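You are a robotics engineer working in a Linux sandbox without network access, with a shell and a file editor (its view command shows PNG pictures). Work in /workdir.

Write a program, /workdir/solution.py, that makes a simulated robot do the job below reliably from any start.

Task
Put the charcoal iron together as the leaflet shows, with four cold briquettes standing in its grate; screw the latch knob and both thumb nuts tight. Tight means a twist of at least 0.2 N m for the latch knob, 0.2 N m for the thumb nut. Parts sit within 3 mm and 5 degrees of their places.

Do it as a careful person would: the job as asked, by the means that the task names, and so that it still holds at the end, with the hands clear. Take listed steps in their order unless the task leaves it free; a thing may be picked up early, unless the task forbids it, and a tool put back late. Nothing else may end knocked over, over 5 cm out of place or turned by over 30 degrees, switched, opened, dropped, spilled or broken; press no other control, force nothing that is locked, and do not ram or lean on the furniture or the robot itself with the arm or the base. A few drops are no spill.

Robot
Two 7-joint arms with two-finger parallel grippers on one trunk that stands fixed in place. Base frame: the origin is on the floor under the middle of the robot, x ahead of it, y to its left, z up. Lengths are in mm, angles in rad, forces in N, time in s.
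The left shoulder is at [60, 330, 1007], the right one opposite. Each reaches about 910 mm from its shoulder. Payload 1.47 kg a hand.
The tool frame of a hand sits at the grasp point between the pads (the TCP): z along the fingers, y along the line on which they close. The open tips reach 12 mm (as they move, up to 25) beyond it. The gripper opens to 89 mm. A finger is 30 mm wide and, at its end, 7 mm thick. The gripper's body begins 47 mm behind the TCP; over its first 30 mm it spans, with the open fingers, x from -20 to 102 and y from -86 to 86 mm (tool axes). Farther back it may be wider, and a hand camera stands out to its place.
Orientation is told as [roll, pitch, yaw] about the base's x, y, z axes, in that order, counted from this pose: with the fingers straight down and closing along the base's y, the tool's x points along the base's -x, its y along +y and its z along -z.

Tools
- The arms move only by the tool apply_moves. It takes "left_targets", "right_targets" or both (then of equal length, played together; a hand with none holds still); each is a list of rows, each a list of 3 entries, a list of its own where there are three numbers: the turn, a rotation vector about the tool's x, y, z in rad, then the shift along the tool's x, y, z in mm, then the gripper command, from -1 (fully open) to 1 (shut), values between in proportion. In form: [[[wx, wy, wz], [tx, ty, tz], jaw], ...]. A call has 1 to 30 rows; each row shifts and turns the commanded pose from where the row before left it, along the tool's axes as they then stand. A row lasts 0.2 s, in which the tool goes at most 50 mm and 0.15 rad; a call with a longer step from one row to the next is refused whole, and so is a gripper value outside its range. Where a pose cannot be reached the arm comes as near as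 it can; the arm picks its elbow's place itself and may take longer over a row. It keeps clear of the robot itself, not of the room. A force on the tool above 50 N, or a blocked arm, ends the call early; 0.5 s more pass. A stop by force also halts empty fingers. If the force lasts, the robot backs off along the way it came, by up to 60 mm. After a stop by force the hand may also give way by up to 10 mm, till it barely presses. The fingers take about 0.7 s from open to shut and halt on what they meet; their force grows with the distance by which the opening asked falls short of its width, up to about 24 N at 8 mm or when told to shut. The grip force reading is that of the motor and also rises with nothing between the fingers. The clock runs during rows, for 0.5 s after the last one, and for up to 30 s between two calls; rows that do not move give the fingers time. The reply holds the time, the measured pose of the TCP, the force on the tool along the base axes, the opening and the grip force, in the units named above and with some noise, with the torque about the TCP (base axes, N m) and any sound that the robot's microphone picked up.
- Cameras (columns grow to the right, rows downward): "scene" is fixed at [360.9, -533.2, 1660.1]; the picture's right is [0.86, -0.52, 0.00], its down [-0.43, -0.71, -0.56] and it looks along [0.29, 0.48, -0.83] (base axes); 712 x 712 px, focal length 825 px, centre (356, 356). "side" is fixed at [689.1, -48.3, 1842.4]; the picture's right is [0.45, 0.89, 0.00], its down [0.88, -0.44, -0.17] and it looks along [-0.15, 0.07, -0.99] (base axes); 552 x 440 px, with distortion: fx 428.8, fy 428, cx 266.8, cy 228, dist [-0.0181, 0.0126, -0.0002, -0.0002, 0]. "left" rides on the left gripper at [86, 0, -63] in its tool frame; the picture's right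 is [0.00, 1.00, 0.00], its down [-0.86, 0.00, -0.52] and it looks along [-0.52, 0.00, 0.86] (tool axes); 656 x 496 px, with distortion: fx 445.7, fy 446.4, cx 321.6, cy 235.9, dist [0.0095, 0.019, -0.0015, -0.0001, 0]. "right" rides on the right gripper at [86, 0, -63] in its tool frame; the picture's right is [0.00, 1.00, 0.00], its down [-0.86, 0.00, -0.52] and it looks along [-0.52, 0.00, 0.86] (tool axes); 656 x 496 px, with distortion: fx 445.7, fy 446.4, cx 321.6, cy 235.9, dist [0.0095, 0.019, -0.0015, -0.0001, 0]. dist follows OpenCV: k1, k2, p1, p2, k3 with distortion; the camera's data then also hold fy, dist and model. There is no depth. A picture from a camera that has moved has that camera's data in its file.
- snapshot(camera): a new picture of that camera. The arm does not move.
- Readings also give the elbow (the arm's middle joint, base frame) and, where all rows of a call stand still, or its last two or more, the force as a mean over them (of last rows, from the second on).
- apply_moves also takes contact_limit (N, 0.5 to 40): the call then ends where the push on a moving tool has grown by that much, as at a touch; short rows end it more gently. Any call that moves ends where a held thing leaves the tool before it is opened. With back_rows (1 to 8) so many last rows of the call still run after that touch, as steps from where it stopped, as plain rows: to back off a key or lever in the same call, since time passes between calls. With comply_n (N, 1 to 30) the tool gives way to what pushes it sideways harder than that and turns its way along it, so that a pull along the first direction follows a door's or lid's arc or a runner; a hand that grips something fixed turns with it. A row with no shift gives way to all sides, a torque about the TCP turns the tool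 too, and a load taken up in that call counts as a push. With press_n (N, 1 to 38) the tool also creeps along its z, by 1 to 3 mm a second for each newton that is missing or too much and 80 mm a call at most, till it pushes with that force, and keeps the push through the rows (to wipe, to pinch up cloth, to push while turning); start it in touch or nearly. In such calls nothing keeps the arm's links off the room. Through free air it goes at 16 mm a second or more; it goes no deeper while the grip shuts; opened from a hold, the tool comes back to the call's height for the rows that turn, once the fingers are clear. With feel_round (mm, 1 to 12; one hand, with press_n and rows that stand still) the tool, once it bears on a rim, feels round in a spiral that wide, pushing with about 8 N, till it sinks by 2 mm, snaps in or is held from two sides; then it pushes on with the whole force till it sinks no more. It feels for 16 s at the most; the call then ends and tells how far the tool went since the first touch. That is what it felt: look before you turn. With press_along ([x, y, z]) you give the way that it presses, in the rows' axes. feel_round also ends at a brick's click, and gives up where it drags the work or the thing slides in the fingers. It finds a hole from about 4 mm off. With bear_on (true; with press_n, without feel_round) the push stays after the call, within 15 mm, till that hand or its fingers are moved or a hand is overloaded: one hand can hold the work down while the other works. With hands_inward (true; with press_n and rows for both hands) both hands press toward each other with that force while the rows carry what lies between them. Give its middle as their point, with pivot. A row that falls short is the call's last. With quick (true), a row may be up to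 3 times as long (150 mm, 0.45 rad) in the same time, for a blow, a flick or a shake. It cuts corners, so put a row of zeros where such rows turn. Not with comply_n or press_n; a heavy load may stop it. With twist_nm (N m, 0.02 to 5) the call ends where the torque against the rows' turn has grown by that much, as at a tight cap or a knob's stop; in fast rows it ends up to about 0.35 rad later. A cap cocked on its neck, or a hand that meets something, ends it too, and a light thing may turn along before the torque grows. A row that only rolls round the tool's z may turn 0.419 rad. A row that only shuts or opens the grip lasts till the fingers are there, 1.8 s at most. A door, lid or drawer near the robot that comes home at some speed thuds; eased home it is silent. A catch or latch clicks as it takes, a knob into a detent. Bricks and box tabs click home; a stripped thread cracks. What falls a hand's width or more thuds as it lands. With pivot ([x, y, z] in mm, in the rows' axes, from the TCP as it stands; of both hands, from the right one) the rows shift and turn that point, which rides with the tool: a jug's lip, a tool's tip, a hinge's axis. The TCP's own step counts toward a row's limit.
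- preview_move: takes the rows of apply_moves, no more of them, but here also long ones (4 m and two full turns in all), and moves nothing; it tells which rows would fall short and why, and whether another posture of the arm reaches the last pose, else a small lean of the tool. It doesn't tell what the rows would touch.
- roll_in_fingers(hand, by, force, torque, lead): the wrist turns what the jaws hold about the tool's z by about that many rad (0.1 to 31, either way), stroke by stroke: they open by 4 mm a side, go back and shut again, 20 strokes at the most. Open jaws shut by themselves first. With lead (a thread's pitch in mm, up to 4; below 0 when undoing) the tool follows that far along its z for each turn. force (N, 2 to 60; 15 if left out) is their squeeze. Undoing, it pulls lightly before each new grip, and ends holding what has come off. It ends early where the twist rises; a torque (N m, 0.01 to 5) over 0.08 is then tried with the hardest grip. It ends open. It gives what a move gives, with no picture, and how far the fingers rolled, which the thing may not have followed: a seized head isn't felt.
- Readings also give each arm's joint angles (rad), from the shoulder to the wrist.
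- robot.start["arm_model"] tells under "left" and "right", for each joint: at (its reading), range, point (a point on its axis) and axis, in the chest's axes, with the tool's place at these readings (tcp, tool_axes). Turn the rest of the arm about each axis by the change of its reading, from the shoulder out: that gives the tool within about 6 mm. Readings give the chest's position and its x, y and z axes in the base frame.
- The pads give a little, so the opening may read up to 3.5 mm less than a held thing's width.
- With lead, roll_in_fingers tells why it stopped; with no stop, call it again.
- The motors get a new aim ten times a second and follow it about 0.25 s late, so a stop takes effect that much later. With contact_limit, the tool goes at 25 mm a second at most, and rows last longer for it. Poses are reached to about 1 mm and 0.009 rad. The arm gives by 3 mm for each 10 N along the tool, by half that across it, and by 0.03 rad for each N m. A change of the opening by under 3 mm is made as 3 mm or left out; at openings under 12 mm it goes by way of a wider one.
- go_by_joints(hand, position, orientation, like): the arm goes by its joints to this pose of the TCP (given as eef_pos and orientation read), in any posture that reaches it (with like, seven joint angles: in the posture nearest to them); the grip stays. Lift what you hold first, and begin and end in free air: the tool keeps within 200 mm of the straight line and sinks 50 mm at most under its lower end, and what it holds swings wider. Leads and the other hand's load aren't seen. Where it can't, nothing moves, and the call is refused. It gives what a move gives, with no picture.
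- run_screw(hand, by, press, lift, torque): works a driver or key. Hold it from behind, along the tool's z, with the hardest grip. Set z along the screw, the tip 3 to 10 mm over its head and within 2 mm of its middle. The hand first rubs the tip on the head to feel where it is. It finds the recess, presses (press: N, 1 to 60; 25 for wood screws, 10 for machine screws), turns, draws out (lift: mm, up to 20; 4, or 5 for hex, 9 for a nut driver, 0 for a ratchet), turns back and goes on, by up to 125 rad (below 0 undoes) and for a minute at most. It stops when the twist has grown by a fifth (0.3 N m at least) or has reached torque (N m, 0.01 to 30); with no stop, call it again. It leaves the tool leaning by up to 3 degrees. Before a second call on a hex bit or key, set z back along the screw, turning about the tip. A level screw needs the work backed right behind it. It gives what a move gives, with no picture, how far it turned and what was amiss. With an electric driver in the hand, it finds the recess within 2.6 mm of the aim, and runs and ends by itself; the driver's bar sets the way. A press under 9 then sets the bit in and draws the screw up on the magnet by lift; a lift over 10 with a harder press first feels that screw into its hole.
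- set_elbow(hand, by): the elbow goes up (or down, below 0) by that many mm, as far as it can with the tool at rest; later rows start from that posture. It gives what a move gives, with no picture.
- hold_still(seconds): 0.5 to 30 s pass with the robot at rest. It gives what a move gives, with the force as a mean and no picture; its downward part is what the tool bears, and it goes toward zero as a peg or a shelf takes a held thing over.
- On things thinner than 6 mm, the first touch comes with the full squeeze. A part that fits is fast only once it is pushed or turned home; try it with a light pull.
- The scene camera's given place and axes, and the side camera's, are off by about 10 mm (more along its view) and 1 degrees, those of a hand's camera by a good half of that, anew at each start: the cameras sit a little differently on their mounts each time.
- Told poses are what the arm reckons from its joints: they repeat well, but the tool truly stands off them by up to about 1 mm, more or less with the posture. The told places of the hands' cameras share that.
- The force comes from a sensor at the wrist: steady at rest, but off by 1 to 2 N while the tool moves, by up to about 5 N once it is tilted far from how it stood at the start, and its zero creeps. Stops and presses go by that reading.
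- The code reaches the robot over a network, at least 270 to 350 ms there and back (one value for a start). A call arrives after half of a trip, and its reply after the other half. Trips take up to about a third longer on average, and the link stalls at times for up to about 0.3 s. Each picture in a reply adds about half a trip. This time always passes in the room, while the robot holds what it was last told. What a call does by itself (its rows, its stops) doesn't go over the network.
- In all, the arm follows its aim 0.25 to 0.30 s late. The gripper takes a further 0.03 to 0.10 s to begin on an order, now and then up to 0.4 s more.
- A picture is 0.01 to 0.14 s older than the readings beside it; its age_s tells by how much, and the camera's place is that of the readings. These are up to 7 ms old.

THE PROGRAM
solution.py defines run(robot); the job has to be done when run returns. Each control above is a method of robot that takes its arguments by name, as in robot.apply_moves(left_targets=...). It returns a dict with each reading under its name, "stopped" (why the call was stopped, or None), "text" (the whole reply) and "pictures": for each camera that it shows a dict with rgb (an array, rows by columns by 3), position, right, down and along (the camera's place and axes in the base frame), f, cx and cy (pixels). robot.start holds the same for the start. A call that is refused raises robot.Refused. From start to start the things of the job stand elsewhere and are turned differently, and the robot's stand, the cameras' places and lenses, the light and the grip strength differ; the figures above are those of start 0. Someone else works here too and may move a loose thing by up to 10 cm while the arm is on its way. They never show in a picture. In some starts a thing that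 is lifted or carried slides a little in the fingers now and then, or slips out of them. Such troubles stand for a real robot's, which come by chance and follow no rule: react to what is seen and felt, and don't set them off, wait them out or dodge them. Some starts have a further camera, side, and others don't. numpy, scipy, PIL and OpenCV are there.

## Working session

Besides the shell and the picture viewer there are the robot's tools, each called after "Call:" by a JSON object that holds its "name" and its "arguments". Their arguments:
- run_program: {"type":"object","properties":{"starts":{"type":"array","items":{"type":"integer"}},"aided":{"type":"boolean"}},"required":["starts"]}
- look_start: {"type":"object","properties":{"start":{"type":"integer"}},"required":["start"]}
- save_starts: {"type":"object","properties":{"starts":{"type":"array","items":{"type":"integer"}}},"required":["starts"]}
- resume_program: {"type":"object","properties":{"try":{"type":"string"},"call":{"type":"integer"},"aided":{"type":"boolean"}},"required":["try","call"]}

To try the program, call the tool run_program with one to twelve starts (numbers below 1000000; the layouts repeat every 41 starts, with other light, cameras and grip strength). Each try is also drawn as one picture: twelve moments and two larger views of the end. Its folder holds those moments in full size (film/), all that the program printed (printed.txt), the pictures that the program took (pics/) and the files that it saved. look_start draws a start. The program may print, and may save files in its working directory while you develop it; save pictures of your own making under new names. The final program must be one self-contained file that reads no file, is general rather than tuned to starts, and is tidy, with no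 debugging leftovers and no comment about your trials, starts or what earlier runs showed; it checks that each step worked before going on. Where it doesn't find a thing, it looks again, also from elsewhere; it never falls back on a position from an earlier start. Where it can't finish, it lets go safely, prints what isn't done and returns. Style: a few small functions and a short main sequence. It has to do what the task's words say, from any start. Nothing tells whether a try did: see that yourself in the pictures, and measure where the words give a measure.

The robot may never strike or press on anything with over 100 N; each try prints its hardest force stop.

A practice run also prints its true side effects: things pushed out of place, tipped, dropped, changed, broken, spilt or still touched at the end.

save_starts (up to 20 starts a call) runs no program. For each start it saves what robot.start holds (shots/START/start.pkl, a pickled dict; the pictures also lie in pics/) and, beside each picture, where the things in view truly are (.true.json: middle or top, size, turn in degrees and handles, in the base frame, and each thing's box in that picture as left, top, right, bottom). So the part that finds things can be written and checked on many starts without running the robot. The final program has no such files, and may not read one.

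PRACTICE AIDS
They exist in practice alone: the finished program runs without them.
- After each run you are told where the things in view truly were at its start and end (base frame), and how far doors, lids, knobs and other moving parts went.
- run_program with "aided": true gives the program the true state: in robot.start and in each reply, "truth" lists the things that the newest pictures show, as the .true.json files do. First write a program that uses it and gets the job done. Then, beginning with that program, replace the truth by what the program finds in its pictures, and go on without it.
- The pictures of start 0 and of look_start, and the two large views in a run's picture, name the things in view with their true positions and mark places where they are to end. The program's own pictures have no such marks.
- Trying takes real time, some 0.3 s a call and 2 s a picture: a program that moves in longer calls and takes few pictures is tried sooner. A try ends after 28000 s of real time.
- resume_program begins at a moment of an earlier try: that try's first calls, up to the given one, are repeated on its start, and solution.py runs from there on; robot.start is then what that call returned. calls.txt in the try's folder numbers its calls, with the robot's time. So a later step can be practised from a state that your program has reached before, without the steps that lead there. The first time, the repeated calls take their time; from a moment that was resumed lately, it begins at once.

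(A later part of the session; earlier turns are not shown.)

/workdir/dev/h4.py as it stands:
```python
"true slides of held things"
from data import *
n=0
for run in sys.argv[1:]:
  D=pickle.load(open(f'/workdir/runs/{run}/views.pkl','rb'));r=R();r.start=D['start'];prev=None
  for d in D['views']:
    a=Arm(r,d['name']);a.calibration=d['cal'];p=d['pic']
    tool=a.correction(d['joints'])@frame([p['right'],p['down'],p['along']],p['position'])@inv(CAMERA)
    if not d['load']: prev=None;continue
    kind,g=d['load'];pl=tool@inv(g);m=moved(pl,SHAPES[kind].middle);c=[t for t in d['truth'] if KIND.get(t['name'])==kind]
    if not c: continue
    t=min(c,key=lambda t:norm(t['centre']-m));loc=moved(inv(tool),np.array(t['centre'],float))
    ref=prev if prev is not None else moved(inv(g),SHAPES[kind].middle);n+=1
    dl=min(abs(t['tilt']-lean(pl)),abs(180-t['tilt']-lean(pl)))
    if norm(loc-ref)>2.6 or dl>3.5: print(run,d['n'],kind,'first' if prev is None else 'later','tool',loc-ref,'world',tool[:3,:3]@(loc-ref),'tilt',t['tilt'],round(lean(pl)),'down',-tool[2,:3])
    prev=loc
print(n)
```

Call:
{"name": "run_program", "arguments": {"starts": [7,19,26,30,1,4,21,9], "aided": true}}

```text
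start 7: the program ran to its end; ended at 1553 s after 691 calls; force stops 0; side effects: none; picture: runs/021_start7/film.png
truly, at the start (base frame, mm): fire grate middle [362.0, 346.0, 775.0], turned -36.0 degrees; charcoal briquette middle [558.0, 394.0, 772.0], turned -136.0 degrees; charcoal briquette middle [588.0, 39.0, 772.0], turned 9.0 degrees; charcoal briquette middle [592.0, 222.0, 772.0], turned -113.0 degrees; charcoal briquette middle [651.0, -67.0, 760.0], turned 97.0 degrees; iron lid middle [385.0, -295.0, 801.0], turned -90.0 degrees; heat shield middle [505.0, -290.0, 762.0], turned -90.0 degrees; handle pillar middle [498.0, 204.0, 774.0], turned -109.0 degrees; handle pillar middle [584.0, -96.0, 774.0], turned -115.0 degrees; wooden handle middle [588.0, -329.0, 763.0], turned 85.0 degrees; latch knob middle [559.0, -10.0, 766.0], turned 3.0 degrees; thumb nut middle [292.0, 90.0, 753.0], turned 98.0 degrees; thumb nut middle [310.0, 178.0, 759.0], turned -123.0 degrees; charcoal iron middle [465.0, 2.0, 794.0], turned -90.0 degrees; iron parts board middle [460.0, 0.0, 752.0], turned -90.0 degrees
truly, at the end (base frame, mm): fire grate middle [464.0, 21.0, 787.0], turned -90.0 degrees; charcoal briquette middle [464.0, 95.0, 792.0], turned 60.0 degrees; charcoal briquette middle [464.0, 59.0, 792.0], turned 129.0 degrees; charcoal briquette middle [464.0, -13.0, 792.0], turned -10.0 degrees; charcoal briquette middle [464.0, -48.0, 792.0], turned 117.0 degrees; iron lid middle [465.0, 1.0, 871.0], turned -90.0 degrees; heat shield middle [465.0, 31.0, 839.0], turned -90.0 degrees; handle pillar middle [465.0, 96.0, 863.0], turned 117.0 degrees; handle pillar middle [465.0, -33.0, 863.0], turned -10.0 degrees; wooden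 handle middle [466.0, 31.0, 897.0], turned 90.0 degrees; latch knob middle [465.0, -88.0, 843.0], turned -37.0 degrees; thumb nut middle [465.0, -34.0, 915.0], turned -61.0 degrees; thumb nut middle [465.0, 96.0, 915.0], turned -19.0 degrees
The iron is put together.
calls 691 robot 1552s real 4164s

start 19: the program did not end by itself; ended at 142 s after 91 calls; force stops 0; side effects: none; picture: runs/021_start19/film.png
truly, at the start (base frame, mm): fire grate middle [468.0, 270.0, 775.0], turned -4.0 degrees; charcoal briquette middle [686.0, 421.0, 772.0], turned 34.0 degrees; charcoal briquette middle [752.0, 109.0, 759.0], turned 37.0 degrees; charcoal briquette middle [433.0, 149.0, 772.0], turned -55.0 degrees; charcoal briquette middle [545.0, 406.0, 772.0], turned 170.0 degrees; iron lid middle [485.0, -295.0, 801.0], turned -90.0 degrees; heat shield middle [605.0, -290.0, 762.0], turned -90.0 degrees; handle pillar middle [686.0, -49.0, 774.0], turned -151.0 degrees; handle pillar middle [582.0, 362.0, 774.0], turned -63.0 degrees; wooden handle middle [694.0, -305.0, 763.0], turned 77.0 degrees; latch knob middle [574.0, 175.0, 766.0], turned 92.0 degrees; thumb nut middle [385.0, -238.0, 747.0], turned -170.0 degrees; thumb nut middle [456.0, -7.0, 759.0], turned 11.0 degrees; iron parts board middle [560.0, 0.0, 752.0], turned -90.0 degrees; charcoal iron middle [565.0, 2.0, 794.0], turned -90.0 degrees
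truly, at the end (base frame, mm): fire grate middle [468.0, 270.0, 775.0], turned -4.0 degrees; charcoal briquette middle [686.0, 421.0, 772.0], turned 34.0 degrees; charcoal briquette middle [752.0, 109.0, 759.0], turned 37.0 degrees; charcoal briquette middle [433.0, 149.0, 772.0], turned -55.0 degrees; charcoal briquette middle [545.0, 406.0, 772.0], turned 170.0 degrees; iron lid middle [485.0, -295.0, 801.0], turned -90.0 degrees; heat shield middle [605.0, -290.0, 762.0], turned -90.0 degrees; handle pillar middle [686.0, -49.0, 774.0], turned -151.0 degrees; handle pillar middle [582.0, 362.0, 774.0], turned -63.0 degrees; wooden handle middle [694.0, -305.0, 763.0], turned 77.0 degrees; latch knob middle [574.0, 175.0, 766.0], turned 92.0 degrees; thumb nut middle [385.0, -238.0, 747.0], turned -170.0 degrees; thumb nut middle [456.0, -7.0, 759.0], turned 11.0 degrees; charcoal iron middle [565.0, 2.0, 794.0], turned -90.0 degrees; iron parts board middle [560.0, 0.0, 752.0], turned -90.0 degrees; iron leaflet middle [865.0, -9.0, 873.0], turned -90.0 degrees

start 26: the program did not end by itself; ended at 139 s after 93 calls; force stops 0; side effects: none; picture: runs/021_start26/film.png
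truly, at the start (base frame, mm): fire grate middle [436.0, 295.0, 775.0], turned 123.0 degrees; charcoal briquette middle [701.0, 463.0, 754.0], turned 2.0 degrees; charcoal briquette middle [743.0, 27.0, 759.0], turned 108.0 degrees; charcoal briquette middle [758.0, 301.0, 754.0], turned -90.0 degrees; charcoal briquette middle [583.0, 467.0, 760.0], turned 79.0 degrees; iron lid middle [485.0, -295.0, 801.0], turned -90.0 degrees; heat shield middle [605.0, -290.0, 762.0], turned -90.0 degrees; handle pillar middle [656.0, 268.0, 774.0], turned 121.0 degrees; handle pillar middle [582.0, 168.0, 774.0], turned -13.0 degrees; wooden handle middle [686.0, -325.0, 763.0], turned -102.0 degrees; latch knob middle [381.0, -265.0, 754.0], turned 159.0 degrees; thumb nut middle [687.0, 79.0, 759.0], turned 110.0 degrees; thumb nut middle [675.0, -140.0, 759.0], turned -115.0 degrees; charcoal iron middle [565.0, 2.0, 794.0], turned -90.0 degrees; teal t-shirt middle [839.0, -358.0, 769.0], its own corners (two of the hem, then the upper outer ends) [[894.0, -342.0, 741.0], [881.0, -405.0, 741.0], [847.0, -458.0, 742.0], [794.0, -342.0, 741.0]], the middle of its top edge [844.0, -412.0, 767.0], 21% lying open; iron parts board middle [560.0, 0.0, 752.0], turned -90.0 degrees
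truly, at the end (base frame, mm): fire grate middle [436.0, 295.0, 775.0], turned 123.0 degrees; charcoal briquette middle [701.0, 463.0, 754.0], turned 2.0 degrees; charcoal briquette middle [743.0, 27.0, 759.0], turned 108.0 degrees; charcoal briquette middle [758.0, 301.0, 754.0], turned -90.0 degrees; charcoal briquette middle [583.0, 467.0, 760.0], turned 79.0 degrees; iron lid middle [485.0, -295.0, 801.0], turned -90.0 degrees; heat shield middle [605.0, -290.0, 762.0], turned -90.0 degrees; handle pillar middle [656.0, 268.0, 774.0], turned 121.0 degrees; handle pillar middle [582.0, 168.0, 774.0], turned -13.0 degrees; wooden handle middle [686.0, -325.0, 763.0], turned -102.0 degrees; latch knob middle [381.0, -265.0, 754.0], turned 159.0 degrees; thumb nut middle [687.0, 79.0, 759.0], turned 110.0 degrees; thumb nut middle [675.0, -140.0, 759.0], turned -115.0 degrees; charcoal iron middle [565.0, 2.0, 794.0], turned -90.0 degrees; iron parts board middle [560.0, 0.0, 752.0], turned -90.0 degrees; iron leaflet middle [858.0, 4.0, 873.0], turned -91.0 degrees

start 30: the program ran to its end; ended at 1915 s after 879 calls; force stops 0; side effects: none; picture: runs/021_start30/film.png
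truly, at the start (base frame, mm): fire grate middle [430.0, 220.0, 775.0], turned -107.0 degrees; charcoal briquette middle [656.0, 303.0, 760.0], turned -122.0 degrees; charcoal briquette middle [670.0, 146.0, 772.0], turned 116.0 degrees; charcoal briquette middle [762.0, -161.0, 754.0], turned -96.0 degrees; charcoal briquette middle [751.0, -94.0, 754.0], turned 88.0 degrees; iron lid middle [485.0, -445.0, 801.0], turned -90.0 degrees; heat shield middle [605.0, -440.0, 762.0], turned -90.0 degrees; handle pillar middle [376.0, -345.0, 750.0], turned -80.0 degrees; handle pillar middle [564.0, 196.0, 774.0], turned 87.0 degrees; wooden handle middle [709.0, -345.0, 763.0], turned -115.0 degrees; latch knob middle [420.0, -79.0, 766.0], turned -120.0 degrees; thumb nut middle [660.0, -138.0, 759.0], turned -178.0 degrees; thumb nut middle [392.0, -222.0, 753.0], turned 60.0 degrees; charcoal iron middle [565.0, -148.0, 794.0], turned -90.0 degrees; iron parts board middle [560.0, -150.0, 752.0], turned -90.0 degrees
truly, at the end (base frame, mm): fire grate middle [564.0, -131.0, 787.0], turned -90.0 degrees; charcoal briquette middle [565.0, -93.0, 792.0], turned 150.0 degrees; charcoal briquette middle [565.0, -57.0, 792.0], turned -22.0 degrees; charcoal briquette middle [564.0, -166.0, 792.0], turned -104.0 degrees; charcoal briquette middle [564.0, -200.0, 792.0], turned 162.0 degrees; iron lid middle [565.0, -149.0, 871.0], turned -90.0 degrees; heat shield middle [566.0, -119.0, 839.0], turned 89.0 degrees; handle pillar middle [565.0, -184.0, 863.0], turned -1.0 degrees; handle pillar middle [566.0, -54.0, 863.0], turned 58.0 degrees; wooden handle middle [566.0, -119.0, 897.0], turned -91.0 degrees; latch knob middle [565.0, -238.0, 843.0], turned -149.0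 degrees; thumb nut middle [566.0, -54.0, 915.0], turned -161.0 degrees; thumb nut middle [565.0, -184.0, 915.0], turned 163.0 degrees
Setback: the briquette cannot be set down as it is held.
Setback: the iron is not where it was.
Setback: the lid is not in its seat.
The iron is put together.
calls 879 robot 1914s real 4865s

start 1: the program ran to its end; ended at 1663 s after 727 calls; force stops 0; side effects: none; picture: runs/021_start1/film.png
truly, at the start (base frame, mm): fire grate middle [611.0, 235.0, 775.0], turned 23.0 degrees; charcoal briquette middle [705.0, 78.0, 754.0], turned -89.0 degrees; charcoal briquette middle [360.0, 24.0, 772.0], turned 130.0 degrees; charcoal briquette middle [531.0, 100.0, 772.0], turned 29.0 degrees; charcoal briquette middle [356.0, 162.0, 772.0], turned 141.0 degrees; iron lid middle [402.0, -506.0, 801.0], turned -95.0 degrees; heat shield middle [555.0, -440.0, 762.0], turned -90.0 degrees; handle pillar middle [321.0, -163.0, 750.0], turned 91.0 degrees; handle pillar middle [652.0, 5.0, 774.0], turned 172.0 degrees; wooden handle middle [630.0, -440.0, 763.0], turned -90.0 degrees; latch knob middle [620.0, -231.0, 766.0], turned -21.0 degrees; thumb nut middle [320.0, -333.0, 747.0], turned -62.0 degrees; thumb nut middle [561.0, -320.0, 759.0], turned -28.0 degrees; charcoal iron middle [515.0, -148.0, 794.0], turned -90.0 degrees; teal t-shirt middle [789.0, -508.0, 769.0], its own corners (two of the hem, then the upper outer ends) [[844.0, -492.0, 741.0], [831.0, -555.0, 741.0], [797.0, -608.0, 742.0], [744.0, -492.0, 741.0]], the middle of its top edge [794.0, -562.0, 767.0], 21% lying open; iron parts board middle [510.0, -150.0, 752.0], turned -90.0 degrees
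truly, at the end (base frame, mm): fire grate middle [514.0, -130.0, 787.0], turned -90.0 degrees; charcoal briquette middle [514.0, -200.0, 792.0], turned -27.0 degrees; charcoal briquette middle [515.0, -55.0, 792.0], turned -123.0 degrees; charcoal briquette middle [514.0, -163.0, 792.0], turned -104.0 degrees; charcoal briquette middle [514.0, -92.0, 792.0], turned -10.0 degrees; iron lid middle [515.0, -148.0, 871.0], turned -90.0 degrees; heat shield middle [516.0, -117.0, 839.0], turned 90.0 degrees; handle pillar middle [515.0, -184.0, 863.0], turned -120.0 degrees; handle pillar middle [516.0, -53.0, 863.0], turned 171.0 degrees; wooden handle middle [515.0, -119.0, 897.0], turned 90.0 degrees; latch knob middle [515.0, -238.0, 843.0], turned -38.0 degrees; thumb nut middle [515.0, -53.0, 915.0], turned -49.0 degrees; thumb nut middle [515.0, -183.0, 915.0], turned -29.0 degrees
Setback: the briquette has moved.
The iron is put together.
calls 727 robot 1662s real 4173s

start 4: the program ran to its end; ended at 4405 s after 2274 calls; force stops 0; side effects: none; picture: runs/021_start4/film.png
truly, at the start (base frame, mm): fire grate middle [539.0, 432.0, 775.0], turned -167.0 degrees; charcoal briquette middle [688.0, 471.0, 772.0], turned 39.0 degrees; charcoal briquette middle [622.0, 265.0, 772.0], turned 147.0 degrees; charcoal briquette middle [428.0, 65.0, 760.0], turned -3.0 degrees; charcoal briquette middle [718.0, 387.0, 772.0], turned 72.0 degrees; iron lid middle [535.0, -245.0, 801.0], turned -90.0 degrees; heat shield middle [655.0, -240.0, 762.0], turned -90.0 degrees; handle pillar middle [413.0, 199.0, 750.0], turned -100.0 degrees; handle pillar middle [518.0, 302.0, 774.0], turned -40.0 degrees; wooden handle middle [730.0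, -240.0, 763.0], turned -90.0 degrees; latch knob middle [460.0, 166.0, 766.0], turned 95.0 degrees; thumb nut middle [780.0, 41.0, 750.0], turned -103.0 degrees; thumb nut middle [711.0, -107.0, 759.0], turned -8.0 degrees; iron parts board middle [610.0, 50.0, 752.0], turned -90.0 degrees; charcoal iron middle [615.0, 52.0, 794.0], turned -90.0 degrees
truly, at the end (base frame, mm): fire grate middle [614.0, 71.0, 787.0], turned -91.0 degrees; charcoal briquette middle [615.0, 145.0, 792.0], turned -128.0 degrees; charcoal briquette middle [616.0, 108.0, 792.0], turned 176.0 degrees; charcoal briquette middle [613.0, 38.0, 792.0], turned -125.0 degrees; charcoal briquette middle [613.0, 2.0, 792.0], turned -14.0 degrees; iron lid middle [614.0, 51.0, 871.0], turned -90.0 degrees; heat shield middle [615.0, 81.0, 839.0], turned 90.0 degrees; handle pillar middle [615.0, 17.0, 863.0], turned -134.0 degrees; handle pillar middle [615.0, 147.0, 863.0], turned -177.0 degrees; wooden handle middle [615.0, 81.0, 897.0], turned 90.0 degrees; latch knob middle [615.0, -38.0, 843.0], turned -157.0 degrees; thumb nut middle [781.0, 41.0, 750.0], turned -103.0 degrees; thumb nut middle [614.0, 147.0, 915.0], turned 19.0 degrees
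Setback: the knob has moved.
Setback: the nut is not between the fingers.
Setback: the iron is not to be seen.
Setback: the iron is not to be seen.
Setback: the iron is not to be seen.
Setback: the iron is not to be seen.
Setback: the iron is not to be seen.
Setback: the iron is not to be seen.
Setback: not found: nut.
Setback: not found: nut.
Setback: not found: nut.
Setback: not found: nut.
Setback: not found: nut.
Not done: nut, nut.
calls 2274 robot 4405s real 6850s

start 21: the program ran to its end; ended at 673 s after 327 calls; force stops 1, the hardest at 50 N; side effects: iron lid is still touched; picture: runs/021_start21/film.png
truly, at the start (base frame, mm): fire grate middle [507.0, 287.0, 775.0], turned 140.0 degrees; charcoal briquette middle [669.0, 110.0, 772.0], turned 113.0 degrees; charcoal briquette middle [647.0, 263.0, 772.0], turned -149.0 degrees; charcoal briquette middle [751.0, 110.0, 772.0], turned 80.0 degrees; charcoal briquette middle [812.0, -148.0, 754.0], turned 85.0 degrees; iron lid middle [489.0, -384.0, 801.0], turned 122.0 degrees; heat shield middle [655.0, -340.0, 762.0], turned -90.0 degrees; handle pillar middle [509.0, -36.0, 774.0], turned -178.0 degrees; handle pillar middle [412.0, 133.0, 762.0], turned -159.0 degrees; wooden handle middle [727.0, -224.0, 763.0], turned -85.0 degrees; latch knob middle [517.0, -153.0, 766.0], turned -72.0 degrees; thumb nut middle [588.0, 116.0, 759.0], turned 33.0 degrees; thumb nut middle [435.0, -9.0, 747.0], turned 123.0 degrees; charcoal iron middle [615.0, -49.0, 794.0], turned -90.0 degrees; iron parts board middle [610.0, -50.0, 752.0], turned -90.0 degrees
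truly, at the end (base frame, mm): fire grate middle [615.0, -30.0, 787.0], turned -90.0 degrees; charcoal briquette middle [615.0, 9.0, 792.0], turned 113.0 degrees; charcoal briquette middle [615.0, 45.0, 792.0], turned 60.0 degrees; charcoal briquette middle [616.0, -64.0, 792.0], turned 20.0 degrees; charcoal briquette middle [615.0, -99.0, 792.0], turned -89.0 degrees; iron lid middle [607.0, -55.0, 998.0], turned -86.0 degrees; heat shield middle [655.0, -340.0, 762.0], turned -90.0 degrees; handle pillar middle [509.0, -36.0, 774.0], turned -178.0 degrees; handle pillar middle [412.0, 133.0, 762.0], turned -159.0 degrees; wooden handle middle [727.0, -224.0, 763.0], turned -85.0 degrees; latch knob middle [520.0, -152.0, 766.0], turned 17.0 degrees; thumb nut middle [588.0, 116.0, 759.0], turned 33.0 degrees; thumb nut middle [435.0, -9.0, 747.0], turned 123.0 degrees; charcoal iron middle [615.0, -49.0, 794.0], turned -90.0 degrees; iron parts board middle [610.0, -50.0, 752.0], turned -90.0 degrees; iron leaflet middle [951.0, -36.0, 873.0], turned -80.0 degrees
Setback: the lid does not go into its seat.
Setback: the lid cannot be set down as it is held.
Setback: the lid cannot be set down as it is held.
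Setback: the lid cannot be set down as it is held.
Setback: the lid cannot be set down as it is held.
Setback: the lid cannot be set down as it is held.
Setback: the lid cannot be set down as it is held.
Setback: the lid cannot be set down as it is held.
Setback: the lid cannot be set down as it is held.
Setback: the lid cannot be set down as it is held.
Setback: the lid cannot be set down as it is held.
Setback: the lid cannot be set down as it is held.
Setback: the lid cannot be set down as it is held.
Setback: the lid cannot be set down as it is held.
Setback: the lid cannot be set down as it is held.
Not done: lid, knob, shield, pillar, pillar, handle, nut, nut.
calls 327 robot 673s real 1828s

start 9: the program ran to its end; ended at 1518 s after 637 calls; force stops 0; side effects: none; picture: runs/021_start9/film.png
truly, at the start (base frame, mm): fire grate middle [322.0, 339.0, 775.0], turned 116.0 degrees; charcoal briquette middle [590.0, 305.0, 772.0], turned 94.0 degrees; charcoal briquette middle [464.0, 349.0, 772.0], turned 22.0 degrees; charcoal briquette middle [603.0, 79.0, 772.0], turned 57.0 degrees; charcoal briquette middle [268.0, 103.0, 754.0], turned 92.0 degrees; iron lid middle [323.0, -285.0, 801.0], turned -114.0 degrees; heat shield middle [505.0, -240.0, 762.0], turned -90.0 degrees; handle pillar middle [499.0, 392.0, 774.0], turned -80.0 degrees; handle pillar middle [355.0, 200.0, 774.0], turned -93.0 degrees; wooden handle middle [571.0, -263.0, 763.0], turned 88.0 degrees; latch knob middle [569.0, -60.0, 766.0], turned -168.0 degrees; thumb nut middle [588.0, -113.0, 759.0], turned 39.0 degrees; thumb nut middle [472.0, 212.0, 759.0], turned 64.0 degrees; charcoal iron middle [465.0, 52.0, 794.0], turned -90.0 degrees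; iron parts board middle [460.0, 50.0, 752.0], turned -90.0 degrees; iron leaflet middle [789.0, 64.0, 873.0], turned -96.0 degrees
truly, at the end (base frame, mm): fire grate middle [464.0, 71.0, 787.0], turned -90.0 degrees; charcoal briquette middle [464.0, 146.0, 792.0], turned -7.0 degrees; charcoal briquette middle [465.0, 110.0, 792.0], turned -75.0 degrees; charcoal briquette middle [464.0, 2.0, 792.0], turned 102.0 degrees; iron lid middle [465.0, 51.0, 871.0], turned -90.0 degrees; heat shield middle [465.0, 82.0, 839.0], turned 90.0 degrees; handle pillar middle [465.0, 17.0, 863.0], turned -125.0 degrees; handle pillar middle [465.0, 147.0, 863.0], turned -95.0 degrees; wooden handle middle [465.0, 82.0, 897.0], turned -90.0 degrees; latch knob middle [466.0, -38.0, 843.0], turned -174.0 degrees; thumb nut middle [464.0, 146.0, 915.0], turned 171.0 degrees; thumb nut middle [465.0, 16.0, 915.0], turned -73.0 degrees
The iron is put together.
calls 637 robot 1518s real 3973s
```

```bash
cd /workdir; for s in 19 26; do tail -3 runs/021_start$s/log.txt | cut -c1-200; cat runs/021_start$s/printed.txt; ls runs/021_start$s; done; dmesg 2>/dev/null | tail -5; free -m; cat /sys/fs/cgroup/memory.events /sys/fs/cgroup/memory.peak /sys/fs/cgroup/memory.max 2>/dev/null; for s in 7 30 1 4 21 9; do echo == $s; grep -h -e SETBACK -e ELSEWHERE -e REFUSED runs/021_start$s/log.txt | cut -c1-150 | head -14; done
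```

```text
[88 136s]   . snap left 24
[89 139s]   . go_by l 0  p [ 607.5  113.  1086.6] w 88.8 F [-0.2  0.2 -0.3] Tz -0.01   
[91 141s]   . snap left 25
calls.txt
film
film.png
log.txt
miss.txt
pics
printed.txt
solution.py
[90 134s]   . snap left 24
[91 137s]   . go_by l 0  p [ 600.8  110.6 1082.1] w 88.7 F [ 0.6 -1.  -0.5] Tz 0.15   
[93 138s]   . snap left 25
calls.txt
film
film.png
log.txt
miss.txt
pics
printed.txt
solution.py
               total        used        free      shared  buff/cache   available
Mem:            3984         339        3638          13         230        3645
Swap:              0           0           0
== 7
== 30
[282 552s]  ! SETBACK carry the briquette cannot be set down as it is held
[282 552s] ! SETBACK insert the briquette cannot be set down as it is held
[368 725s] ! SETBACK sits the iron is not where it was
[759 1631s]   . REFUSED go_by_joints it found no way there; nothing moved
== 1
[37 60s]   . REFUSED go_by_joints it found no way there; nothing moved
[39 62s]   . REFUSED go_by_joints it found no way there; nothing moved
[40 62s]   . REFUSED go_by_joints it found no way there; nothing moved
[132 265s]  ? ELSEWHERE briquette [618.0, 132.0, 772.0] 0 32.0 93
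[146 291s] ! SETBACK pick the briquette has moved
[501 1078s]   . REFUSED go_by_joints it found no way there; nothing moved
== 4
[290 573s] ! SETBACK pick the knob has moved
[482 1047s]   . REFUSED go_by_joints it found no way there; nothing moved
[612 1392s] ! SETBACK screw the nut is not between the fingers
[615 1397s] ! SETBACK check_iron the iron is not to be seen
[616 1400s] ! SETBACK check_iron the iron is not to be seen
[617 1404s] ! SETBACK check_iron the iron is not to be seen
[618 1408s] ! SETBACK check_iron the iron is not to be seen
[619 1412s] ! SETBACK check_iron the iron is not to be seen
[620 1416s] ! SETBACK check_iron the iron is not to be seen
[1009 2118s] ! SETBACK review not found: nut
[2272 4397s] ! SETBACK review not found: nut
== 21
[225 435s]   . REFUSED go_by_joints it found no way there; nothing moved
[313 652s] ! SETBACK insert the lid does not go into its seat
[314 654s]   ! SETBACK carry the lid cannot be set down as it is held
[314 654s]  ! SETBACK set_down the lid cannot be set down as it is held
[314 654s] ! SETBACK recover the lid cannot be set down as it is held
[315 655s]   ! SETBACK carry the lid cannot be set down as it is held
[315 655s]  ! SETBACK set_down the lid cannot be set down as it is held
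[315 655s] ! SETBACK recover the lid cannot be set down as it is held
[316 657s]   ! SETBACK carry the lid cannot be set down as it is held
[316 657s]  ! SETBACK set_down the lid cannot be set down as it is held
[316 657s] ! SETBACK recover the lid cannot be set down as it is held
[317 658s]   ! SETBACK carry the lid cannot be set down as it is held
[317 658s]  ! SETBACK set_down the lid cannot be set down as it is held
[317 658s] ! SETBACK recover the lid cannot be set down as it is held
== 9
```

```bash
cd /workdir; dev/lg 021_start21 275 316 230; python3 dev/h4.py 021_start21 2>&1 | tail -5 || (cd dev; python3 h4.py 021_start21)
```

```text
[277 532s] = refit lid q0.52 moved [-0.3 -0.7 0. ] est[ 488.7 -383.7 800.4] lean0.3 err[-0.3 0.3 -0.6] tilt0 dyaw0.3
[278 534s] . r 1 p [ 505.1 -410.5 879.2] w 34.7 F [0.3 0.3 0.6] Tz -0.01 
[279 539s] . r 20 cl6 p [ 505.4 -410.2 782.9] w 34.7 F [0.3 0.3 0.6] Tz -0.01 
[280 541s] . r 2 p [ 505.2 -410.1 782.8] w 23.5 F [0.5 0.6 0.7] Tz 0.1 
[281 543s] . r 5 p [ 505.3 -410.2 832.9] w 23.5 F [ 0.3 0.3 -5.5] Tz -0.01 
[281 543s] > check_load 
[283 544s] < check_load slid[-3.3 0.1 1.1 -0.1 11.9 0.1] q0.49 est[ 485.1 -377.7 843.8] lean11.6 err[ 0.1 -0.7 0.8] tilt13 dyaw0.1
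[283 544s] > insert 
[283 544s] > carry 
[289 558s] > check_load 
[291 560s] < check_load slid[-3.7 -0.2 0.7 -0.1 10.7 0.4] q0.35 est[615.4 -56.1 914.3] lean10.8 err[-2.6 -4.1 -3.7] tilt3 dyaw-4.8
[291 560s] = refit body q0.00 moved [0. 0. 0.] est[614.9 -47.2 794. ] lean0.1 err[-0.1 1.8 0. ] tilt0 dyaw-0.0
[291 560s] > lower 
[292 563s] . r 3 p [616.6 -11.8 872.4] w 23.2 F [-0.1 0. -4.5] Tz 0.0 
[293 564s] . r 6 cl4 p [616.1 -10.5 871.3] w 23.2 F [ 0.6 0.6 -3. ] Tz -0.05 STOP row 3 the force on the tool changed
[294 582s] . r 4 {'press_n': 6, 'feel_round': 4} p [616.2 -10.2 869.7] w 23.2 F [-0.7 2. 0.5] Tz 0.05 
[294 582s] < lower False off[-1. 2.2 18.5]
[295 584s] . r 5 p [616.7 -11.5 917.9] w 23.2 F [ 0.2 0.4 -5.4] Tz -0.01 
[295 584s] > check_load 
[297 586s] < check_load slid[-0.5 -0.2 -0.2 -0.5 0.2 0.6] q0.22 est[614.3 -49.2 938.5] lean0.3 err[-3.7 -2.2 0.5] tilt4 dyaw-5.7
[297 586s] = refit body q0.00 moved [0. 0. 0.] est[614.9 -47.2 794. ] lean0.1 err[-0.1 1.8 0. ] tilt0 dyaw-0.0
[297 586s] > lower 
[298 589s] . r 4 p [615.6 -10.8 872.6] w 23.2 F [ 0.1 0.1 -4.5] Tz -0.02 
[299 591s] . r 6 cl4 p [616. -10.5 870.1] w 23.2 F [ 0.7 0.7 -4. ] Tz -0.05 STOP row 4 the force on the tool changed
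[300 608s] . r 4 {'press_n': 6, 'feel_round': 4} p [619.9 -9.3 866. ] w 23.2 F [-1.1 1.4 0.8] Tz 0.01 
[301 612s] . r 12 {'press_n': 6, 'comply_n': 2} p [619.9 -9.3 866. ] w 23.2 F [-1. 0.9 0.1] Tz 0.02 
[302 616s] . r 12 {'press_n': 6, 'comply_n': 2} p [620.1 -9.3 866. ] w 23.2 F [-1.4 -0.9 0.6] Tz 0.09 
[303 619s] . r 12 {'press_n': 6, 'comply_n': 2} p [620.1 -9.2 866. ] w 23.2 F [-1. -1.2 0.3] Tz 0.06 
[303 619s] < lower False off[ 3.3 4.2 12.8]
[304 621s] . r 5 p [620.8 -9.5 915. ] w 23.2 F [ 0.2 0.2 -5.1] Tz -0.01 
[304 621s] > check_load 
[306 623s] < check_load slid[-0.5 -0.4 -0.1 -0.6 0.4 1.1] q0.26 est[618.7 -49.1 932.3] lean3.9 err[-3.3 -3.1 -0.7] tilt2 dyaw-5.0
[306 623s] = refit body q0.00 moved [0. 0. 0.] est[614.9 -47.2 794. ] lean0.1 err[-0.1 1.8 0. ] tilt0 dyaw-0.0
[306 623s] > lower 
[307 626s] . r 3 p [617.8 -10.9 871.5] w 23.2 F [ 0.9 0.6 -4.6] Tz -0.02 STOP row 3 the force on the tool passed its limit at 50 N (the readings are from after the stop); the commanded pose is now the measured one 
[308 628s] . r 6 cl4 p [617. -10. 871.4] w 23.2 F [-0.4 0.7 -3.3] Tz 0.02 STOP row 3 the force on the tool changed
[309 640s] . r 4 {'press_n': 6, 'feel_round': 4} p [622.5 -8.7 860.6] w 23.2 F [-0.5 0.3 -3. ] Tz -0.06 STOP row 4 it sank and bears again, or is held from two sides; the commanded pose is now the measured one 
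[310 644s] . r 11 {'press_n': 6, 'comply_n': 2} p [622.8 -8.3 860.5] w 23.2 F [-0.8 -1.1 -1. ] Tz -0.02 
[311 647s] . r 11 {'press_n': 6, 'comply_n': 2} p [622.6 -8.3 860.4] w 23.2 F [-1. -0.4 0.6] Tz 0.02 
[312 650s] . r 11 {'press_n': 6, 'comply_n': 2} p [621.9 -8.7 860.6] w 23.2 F [-2.4 1. 3.1] Tz -0.02 
[312 650s] < lower False off[4.8 2.3 9.9]
[313 652s] . r 5 p [621.4 -10.2 908.2] w 23.2 F [ 0.3 0.5 -5.6] Tz -0.02 
[313 652s] ! SETBACK insert the lid does not go into its seat
[313 652s] > recover 
[314 654s] . r 5 p [620.9 -10.3 908.5] w 23.2 F [ 0.6 -0.2 -6. ] Tz -0.03 
[314 654s] > set_down 
[314 654s] > carry 
[314 654s] ! SETBACK carry the lid cannot be set down as it is held
[314 654s] ! SETBACK set_down the lid cannot be set down as it is held
[314 654s] ! SETBACK recover the lid cannot be set down as it is held
[314 654s] > recover 
[315 655s] . r 5 p [619.7 -10.8 917.9] w 23.2 F [ 0.1 0.5 -5.1] Tz -0.01 
[315 655s] > set_down 
[315 655s] > carry 
[315 655s] ! SETBACK carry the lid cannot be set down as it is held
[315 655s] ! SETBACK set_down the lid cannot be set down as it is held
[315 655s] ! SETBACK recover the lid cannot be set down as it is held
[315 655s] > recover 
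[316 657s] . r 5 p [617.5 -12.2 929.4] w 23.2 F [ 0.1 0.5 -5.1] Tz -0.01 
[316 657s] > set_down 
[316 657s] > carry 
[316 657s] ! SETBACK carry the lid cannot be set down as it is held
[316 657s] ! SETBACK set_down the lid cannot be set down as it is held
[316 657s] ! SETBACK recover the lid cannot be set down as it is held
[316 657s] > recover 
021_start21 283 lid first tool [7.07 0.09 7.2 ] world [-3.66  6.1  -7.15] tilt 13 0 down [-0.01 -0.01  1.  ]
021_start21 291 lid later tool [ 1.24 -2.86  1.84] world [ 2.84 -1.61 -1.55] tilt 3 0 down [-0.21 -0.    0.98]
021_start21 297 lid later tool [ 1.44 -1.33  4.4 ] world [ 1.23 -3.08 -3.5 ] tilt 4 0 down [-0.39  0.    0.92]
16
```

View /workdir/runs/021_start21/film.png

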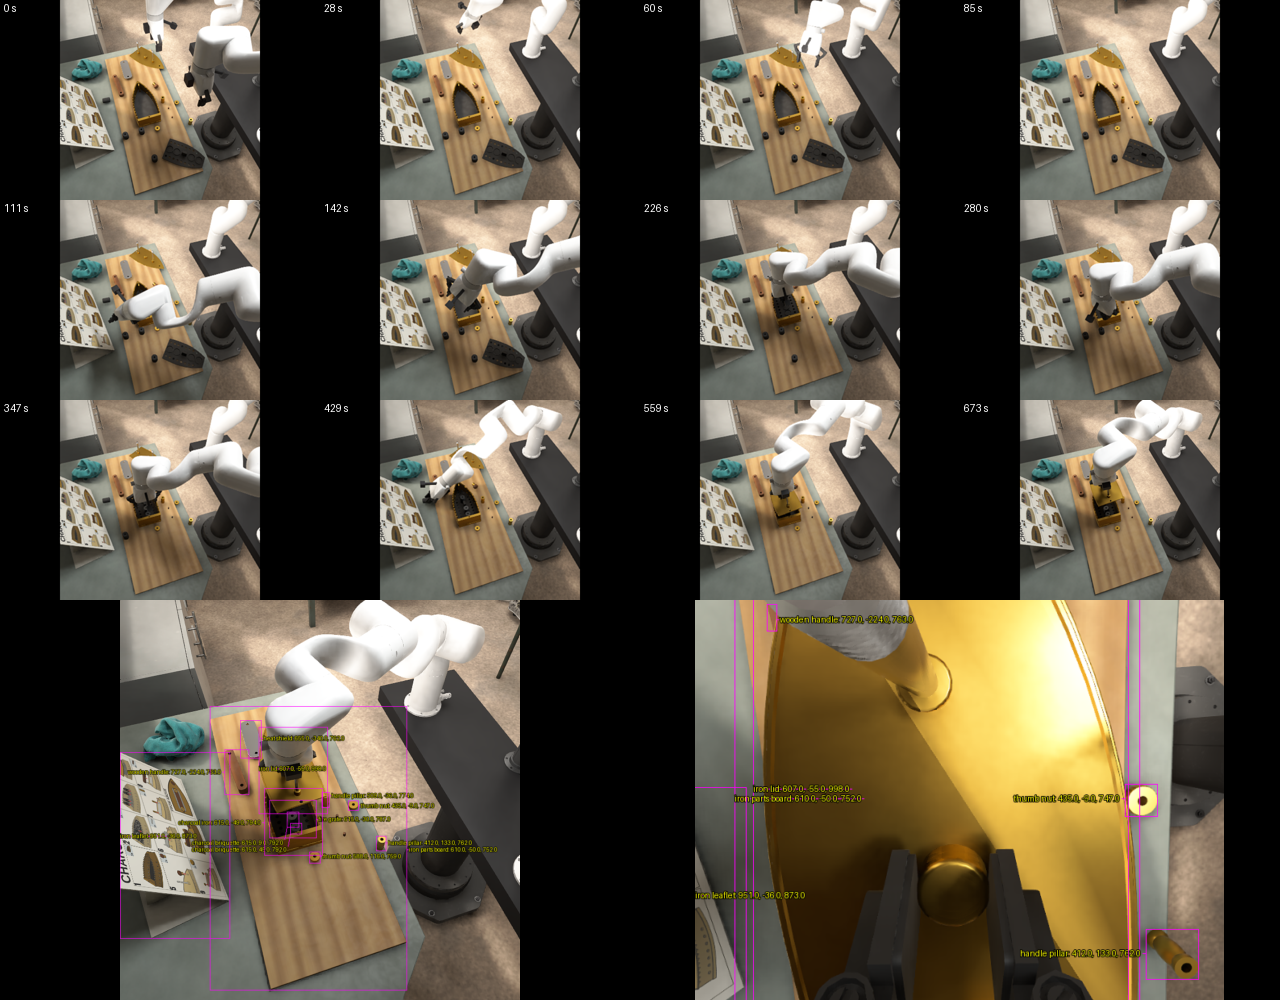

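```bash
cd /workdir; for r in 019_start2 019_start5 020_start0 020_start5 020_start13 021_start7 021_start30 021_start1 021_start4 021_start9 021_start21; do echo $r; awk '/==== STEP 5/{f=1} /==== STEP 6/{f=0} f' runs/$r/log.txt | grep -e '> pick' -e '< check_load' -e '< lower' -e 'sits' -e 'refit lid' | cut -c1-170 | head -8; done; cd dev; python3 h4.py 021_start{7,30,1,4,9}
```

```text
019_start2
[355 627s] > pick lid right cost1.5 at[ 435.6 -395.8  800.9] lean0 grasp[-30.5   0.   31.7] tilt-0
[363 644s]  = refit lid q0.60 moved [0.6 0.3 0.2] est[ 436.2 -395.4  801.1] lean0.1 err[ 1.2 -0.4  0.1] tilt0 dyaw0.0
[369 654s]  < check_load slid[ 0.4  0.   0.2 -0.   0.5  0.4] q0.58 est[ 436.9 -395.8  851.3] lean0.5 err[1.9 0.2 0.3] tilt0 dyaw0.5
[374 662s]  < check_load slid[ 0.4 -0.5  0.6 -0.3 -0.5 -0.2] q0.56 est[ 515.7 -100.4  921.5] lean0.7 err[ 1.7 -0.4  0.5] tilt1 dyaw-0.2
[377 669s]  < lower True off[0.3 0.3 0.1]
[379 673s] > sits 
[386 683s]  = refit lid q0.57 moved [-0.7  0.1  0.2] est[515.  -99.2 871.5] lean0.3 err[-0.  -0.2  0.5] tilt0 dyaw0.3
[386 683s] < sits True
019_start5
[245 436s] > pick lid right cost1.5 at[ 485.3 -345.5  802.4] lean0 grasp[-30.5  -0.   31.7] tilt-0
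[254 458s]  = refit lid q0.62 moved [-0.2  0.6  0.2] est[ 485.1 -344.9  802.6] lean0.0 err[0.1 0.1 1.6] tilt0 dyaw0.2
[260 467s]  < check_load slid[ 0.6  0.1  0.1 -0.1 -0.2 -0.1] q0.49 est[ 485.1 -345.1  852.1] lean0.2 err[0.1 0.9 1.1] tilt0 dyaw0.3
[265 475s]  < check_load slid[ 0.3  0.2  0.1  0.3 -0.5  0.7] q0.55 est[565.3 -49.  921.1] lean0.8 err[-0.7  0.   1.1] tilt1 dyaw-0.2
[268 482s]  < lower True off[0.4 0.2 0.8]
[270 487s] > sits 
[280 503s]  = refit lid q0.60 moved [-0.2 -0.3  1.4] est[565.2 -49.2 874.1] lean0.2 err[ 0.2 -0.2  3.1] tilt0 dyaw0.2
[280 503s] < sits True
020_start0
[322 542s] > pick lid right cost1.5 at[ 535.4 -295.2  799.9] lean0 grasp[-30.5  -0.   31.7] tilt-0
[329 555s]  = refit lid q0.62 moved [-0.7 -0.2  0.4] est[ 534.7 -295.4  800.3] lean0.1 err[-0.3 -0.4 -0.7] tilt0 dyaw0.1
[335 563s]  < check_load slid[ 0.4  0.4 -0.6  0.1  0.1  0. ] q0.51 est[ 534.3 -295.9  849.3] lean0.4 err[-0.7  0.1 -0.7] tilt0 dyaw0.2
[340 571s]  < check_load slid[ 0.   0.2 -0.2  0.   0.1 -0. ] q0.56 est[615.8   1.3 920.8] lean0.3 err[-0.2  0.3 -1.2] tilt0 dyaw-0.2
[343 578s]  < lower True off[-0.3 -0.3 -0.1]
[345 584s] > sits 
[355 601s]  = refit lid q0.53 moved [ 1.1 -0.2  0.5] est[615.9   1.3 871.3] lean0.3 err[-0.1  0.3  0.3] tilt0 dyaw-0.1
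[355 601s] < sits True
020_start5
[232 406s] > pick lid right cost1.5 at[ 485.4 -345.4  801.4] lean0 grasp[-30.5  -0.   31.7] tilt-0
[240 423s]  = refit lid q0.61 moved [-0.3  0.3  0.6] est[ 485.1 -345.1  801.9] lean0.1 err[ 0.1 -0.1  0.9] tilt0 dyaw0.2
[246 432s]  < check_load slid[ 0.6  0.2  0.1 -0.1 -0.2  0.2] q0.48 est[ 484.8 -345.4  851.7] lean0.2 err[-0.2  0.6  0.7] tilt0 dyaw0.1
[251 442s]  < check_load slid[ 0.1  0.1  0.1  0.1 -0.2  0.3] q0.55 est[565.1 -48.4 922.1] lean0.3 err[0.1 0.6 1.1] tilt0 dyaw0.3
[254 449s]  < lower True off[-0.3 -0.   0.5]
[256 455s] > sits 
[264 467s]  = refit lid q0.58 moved [-1.3 -0.1  1.1] est[564.6 -49.1 872.7] lean0.3 err[ 0.6 -0.1  1.7] tilt0 dyaw0.2
[264 467s] < sits True
020_start13
[268 473s] > pick lid right cost1.5 at[ 434.9 -395.7  801.3] lean0 grasp[-30.5   0.   31.7] tilt-0
[274 484s]  = refit lid q0.56 moved [ 0.6  0.1 -0.1] est[ 435.6 -395.6  801.1] lean0.2 err[ 0.6 -0.6  0.1] tilt0 dyaw0.1
[280 494s]  < check_load slid[ 0.1  0.2 -0.1 -0.8  1.   0.3] q0.54 est[ 436.4 -395.5  850.8] lean1.3 err[ 1.4  0.5 -0.2] tilt0 dyaw0.6
[285 501s]  < check_load slid[ 0.4 -0.1 -0.   0.2 -0.7 -0.1] q0.51 est[ 515.4 -100.6  920.8] lean0.7 err[ 1.4 -0.6 -0.2] tilt2 dyaw-0.0
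[288 510s]  < lower True off[-0.1  1.  -0.4]
[290 514s] > sits 
[298 527s]  = refit lid q0.51 moved [-0.1  0.5  0.8] est[515.9 -99.2 871.9] lean0.2 err[-0.1 -0.2  0.9] tilt0 dyaw-0.0
[298 527s] < sits True
021_start7
[272 512s] > pick lid right cost1.2 at[ 385.4 -295.8  801. ] lean0 grasp[-30.5   0.   31.7] tilt-0
[276 521s]  = refit lid q0.61 moved [0.1 0.2 0. ] est[ 385.5 -295.7  801. ] lean0.3 err[ 0.5 -0.7  0. ] tilt0 dyaw0.1
[282 535s]  < check_load slid[ 0.3  0.4 -0.1  0.2  0.4 -0.2] q0.54 est[ 385.6 -296.4  851.5] lean0.2 err[ 0.6 -1.4  0.5] tilt0 dyaw-0.1
[287 543s]  < check_load slid[ 0.1 -0.2 -0.  -0.1  0.3  0.5] q0.47 est[465.7   0.4 921.1] lean0.1 err[ 0.7 -0.6  0.1] tilt0 dyaw0.4
[290 550s]  < lower True off[ 0.3 -0.3  0.5]
[292 555s] > sits 
[300 568s]  = refit lid q0.61 moved [ 0.  -0.3 -0.1] est[465.3   0.2 871.2] lean0.3 err[ 0.3 -0.8  0.2] tilt0 dyaw0.2
[300 568s] < sits True
021_start30
[338 658s] > pick lid right cost1.2 at[ 485.5 -445.2  801.7] lean0 grasp[-30.5   0.   31.7] tilt-0
[342 669s]  = refit lid q0.60 moved [ 0.2  0.2 -0. ] est[ 485.7 -445.   801.7] lean0.1 err[ 0.7 -0.   0.7] tilt0 dyaw0.0
[348 682s]  < check_load slid[-0.1  0.2 -0.9 -0.3  0.2  0.5] q0.55 est[ 486.5 -444.8  850.6] lean0.2 err[1.5 1.2 0.6] tilt0 dyaw0.3
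[353 692s]  < check_load slid[ 0.1  0.1  0.  -0.1 -0.5  1. ] q0.55 est[ 565.9 -149.8  921.9] lean0.4 err[0.9 1.2 0.9] tilt1 dyaw0.1
[356 702s]  < lower True off[ 0.2  1.1 -0.2]
[358 706s] > sits 
[368 725s] ! SETBACK sits the iron is not where it was
[389 763s] > sits 
021_start1
[301 594s] > pick lid right cost1.2 at[ 401.8 -506.5  801.2] lean0 grasp[-30.5  -0.   31.7] tilt-0
[306 608s]  = refit lid q0.56 moved [ 0.2 -0.3  0. ] est[ 402.1 -506.8  801.2] lean0.2 err[ 0.1 -0.8  0.2] tilt0 dyaw-0.1
[312 621s]  < check_load slid[ 0.5 -0.1  0.5 -0.2 -0.   0.3] q0.58 est[ 401.6 -506.9  851.6] lean0.2 err[-0.4 -0.9  0.6] tilt0 dyaw-0.0
[317 630s]  < check_load slid[ 0.6 -0.3 -1.   0.   2.2  0.3] q0.48 est[ 514.6 -149.8  919.1] lean2.1 err[-0.4  1.2  0.1] tilt3 dyaw0.2
[320 641s]  < lower True off[-1.1  2.2 -0.6]
[322 645s] > sits 
[330 658s]  = refit lid q0.55 moved [-1.3  1.2 -0.6] est[ 515.2 -149.2  871.1] lean0.1 err[ 0.2 -1.2  0.1] tilt0 dyaw-0.2
[330 658s] < sits True
021_start4
[239 461s] > pick lid right cost2.5 at[ 534.8 -245.9  800.4] lean0 grasp[-30.5   0.   31.7] tilt-0
[244 477s]  = refit lid q0.49 moved [ 0.1 -0.1  0. ] est[ 534.9 -246.   800.4] lean0.1 err[-0.1 -1.  -0.6] tilt0 dyaw-0.0
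[250 490s]  < check_load slid[ 0.2  0.  -0.   0.1  0.1  0.5] q0.46 est[ 535.  -245.6  850.1] lean0.3 err[ 1.  -0.6 -0.9] tilt0 dyaw0.3
[255 501s]  < check_load slid[-0.1  0.2  0.  -0.2 -0.8  0.6] q0.47 est[616.2  50.2 920.3] lean0.8 err[2.2 1.2 0.3] tilt3 dyaw0.3
[258 509s]  < lower True off[-0.3  0.7  0.2]
[260 515s] > sits 
[270 533s]  = refit lid q0.53 moved [-0.7 -0.2 -0. ] est[614.7  50.  870.5] lean0.3 err[ 0.7 -1.  -0.5] tilt0 dyaw-0.2
[270 533s] < sits True
021_start9
[235 469s] > pick lid left cost1.2 at[ 322.9 -286.1  801.3] lean0 grasp[-30.5  -0.   31.7] tilt-0
[241 485s]  = refit lid q0.59 moved [-0.3  0.2 -0. ] est[ 322.6 -286.   801.3] lean0.1 err[-0.4 -1.   0.3] tilt0 dyaw-0.2
[247 500s]  < check_load slid[-0.   0.1 -0.6 -0.1  0.  -0.4] q0.37 est[ 322.6 -286.1  850.7] lean0.4 err[-0.4 -0.1  0.7] tilt0 dyaw-0.6
[252 509s]  < check_load slid[-0.8 -0.1  0.   0.3  0.6  1. ] q0.37 est[465.4  49.6 920.3] lean0.7 err[-0.6 -0.4 -0.7] tilt0 dyaw0.8
[255 523s]  < lower True off[-1.5  0.4 -0.8]
[257 528s] > sits 
[267 544s]  = refit lid q0.53 moved [-1.   0.7 -0.6] est[464.8  50.2 871.3] lean0.2 err[ 0.8 -0.8  0.3] tilt0 dyaw0.2
[267 544s] < sits True
021_start21
[272 521s] > pick lid right cost1.2 at[ 489.  -383.   800.4] lean0 grasp[-30.5  -0.   31.7] tilt-0
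[277 532s]  = refit lid q0.52 moved [-0.3 -0.7  0. ] est[ 488.7 -383.7  800.4] lean0.3 err[-0.3  0.3 -0.6] tilt0 dyaw0.3
[283 544s]  < check_load slid[-3.3  0.1  1.1 -0.1 11.9  0.1] q0.49 est[ 485.1 -377.7  843.8] lean11.6 err[ 0.1 -0.7  0.8] tilt13 dyaw0.1
[291 560s]  < check_load slid[-3.7 -0.2  0.7 -0.1 10.7  0.4] q0.35 est[615.4 -56.1 914.3] lean10.8 err[-2.6 -4.1 -3.7] tilt3 dyaw-4.8
[294 582s]  < lower False off[-1.   2.2 18.5]
[297 586s]  < check_load slid[-0.5 -0.2 -0.2 -0.5  0.2  0.6] q0.22 est[614.3 -49.2 938.5] lean0.3 err[-3.7 -2.2  0.5] tilt4 dyaw-5.7
[303 619s]  < lower False off[ 3.3  4.2 12.8]
[306 623s]  < check_load slid[-0.5 -0.4 -0.1 -0.6  0.4  1.1] q0.26 est[618.7 -49.1 932.3] lean3.9 err[-3.3 -3.1 -0.7] tilt2 dyaw-5.0
021_start7 619 nut first tool [ 0.58 -0.78  0.4 ] world [-0.1  -0.78 -0.7 ] tilt 53 62 down [ 0.73 -0.    0.68]
021_start30 289 briquette later tool [-0.29  0.66  0.24] world [-0.66 -0.37  0.01] tilt 11 0 down [ 0.65 -0.01  0.76]
021_start30 427 lid first tool [ 5.06 -1.11  0.74] world [-4.36  2.8  -0.72] tilt 8 0 down [-0.  0.  1.]
021_start30 757 nut first tool [ 0.91 -0.75  0.2 ] world [-0.52 -0.76 -0.76] tilt 50 57 down [ 0.67 -0.    0.74]
021_start30 764 nut later tool [-0.21  1.05  0.42] world [-0.81 -0.67 -0.46] tilt 7 0 down [-0.25  0.    0.97]
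021_start1 317 lid later tool [2.2  0.1  1.64] world [-0.12 -2.2  -1.64] tilt 3 0 down [-0. -0.  1.]
140
```

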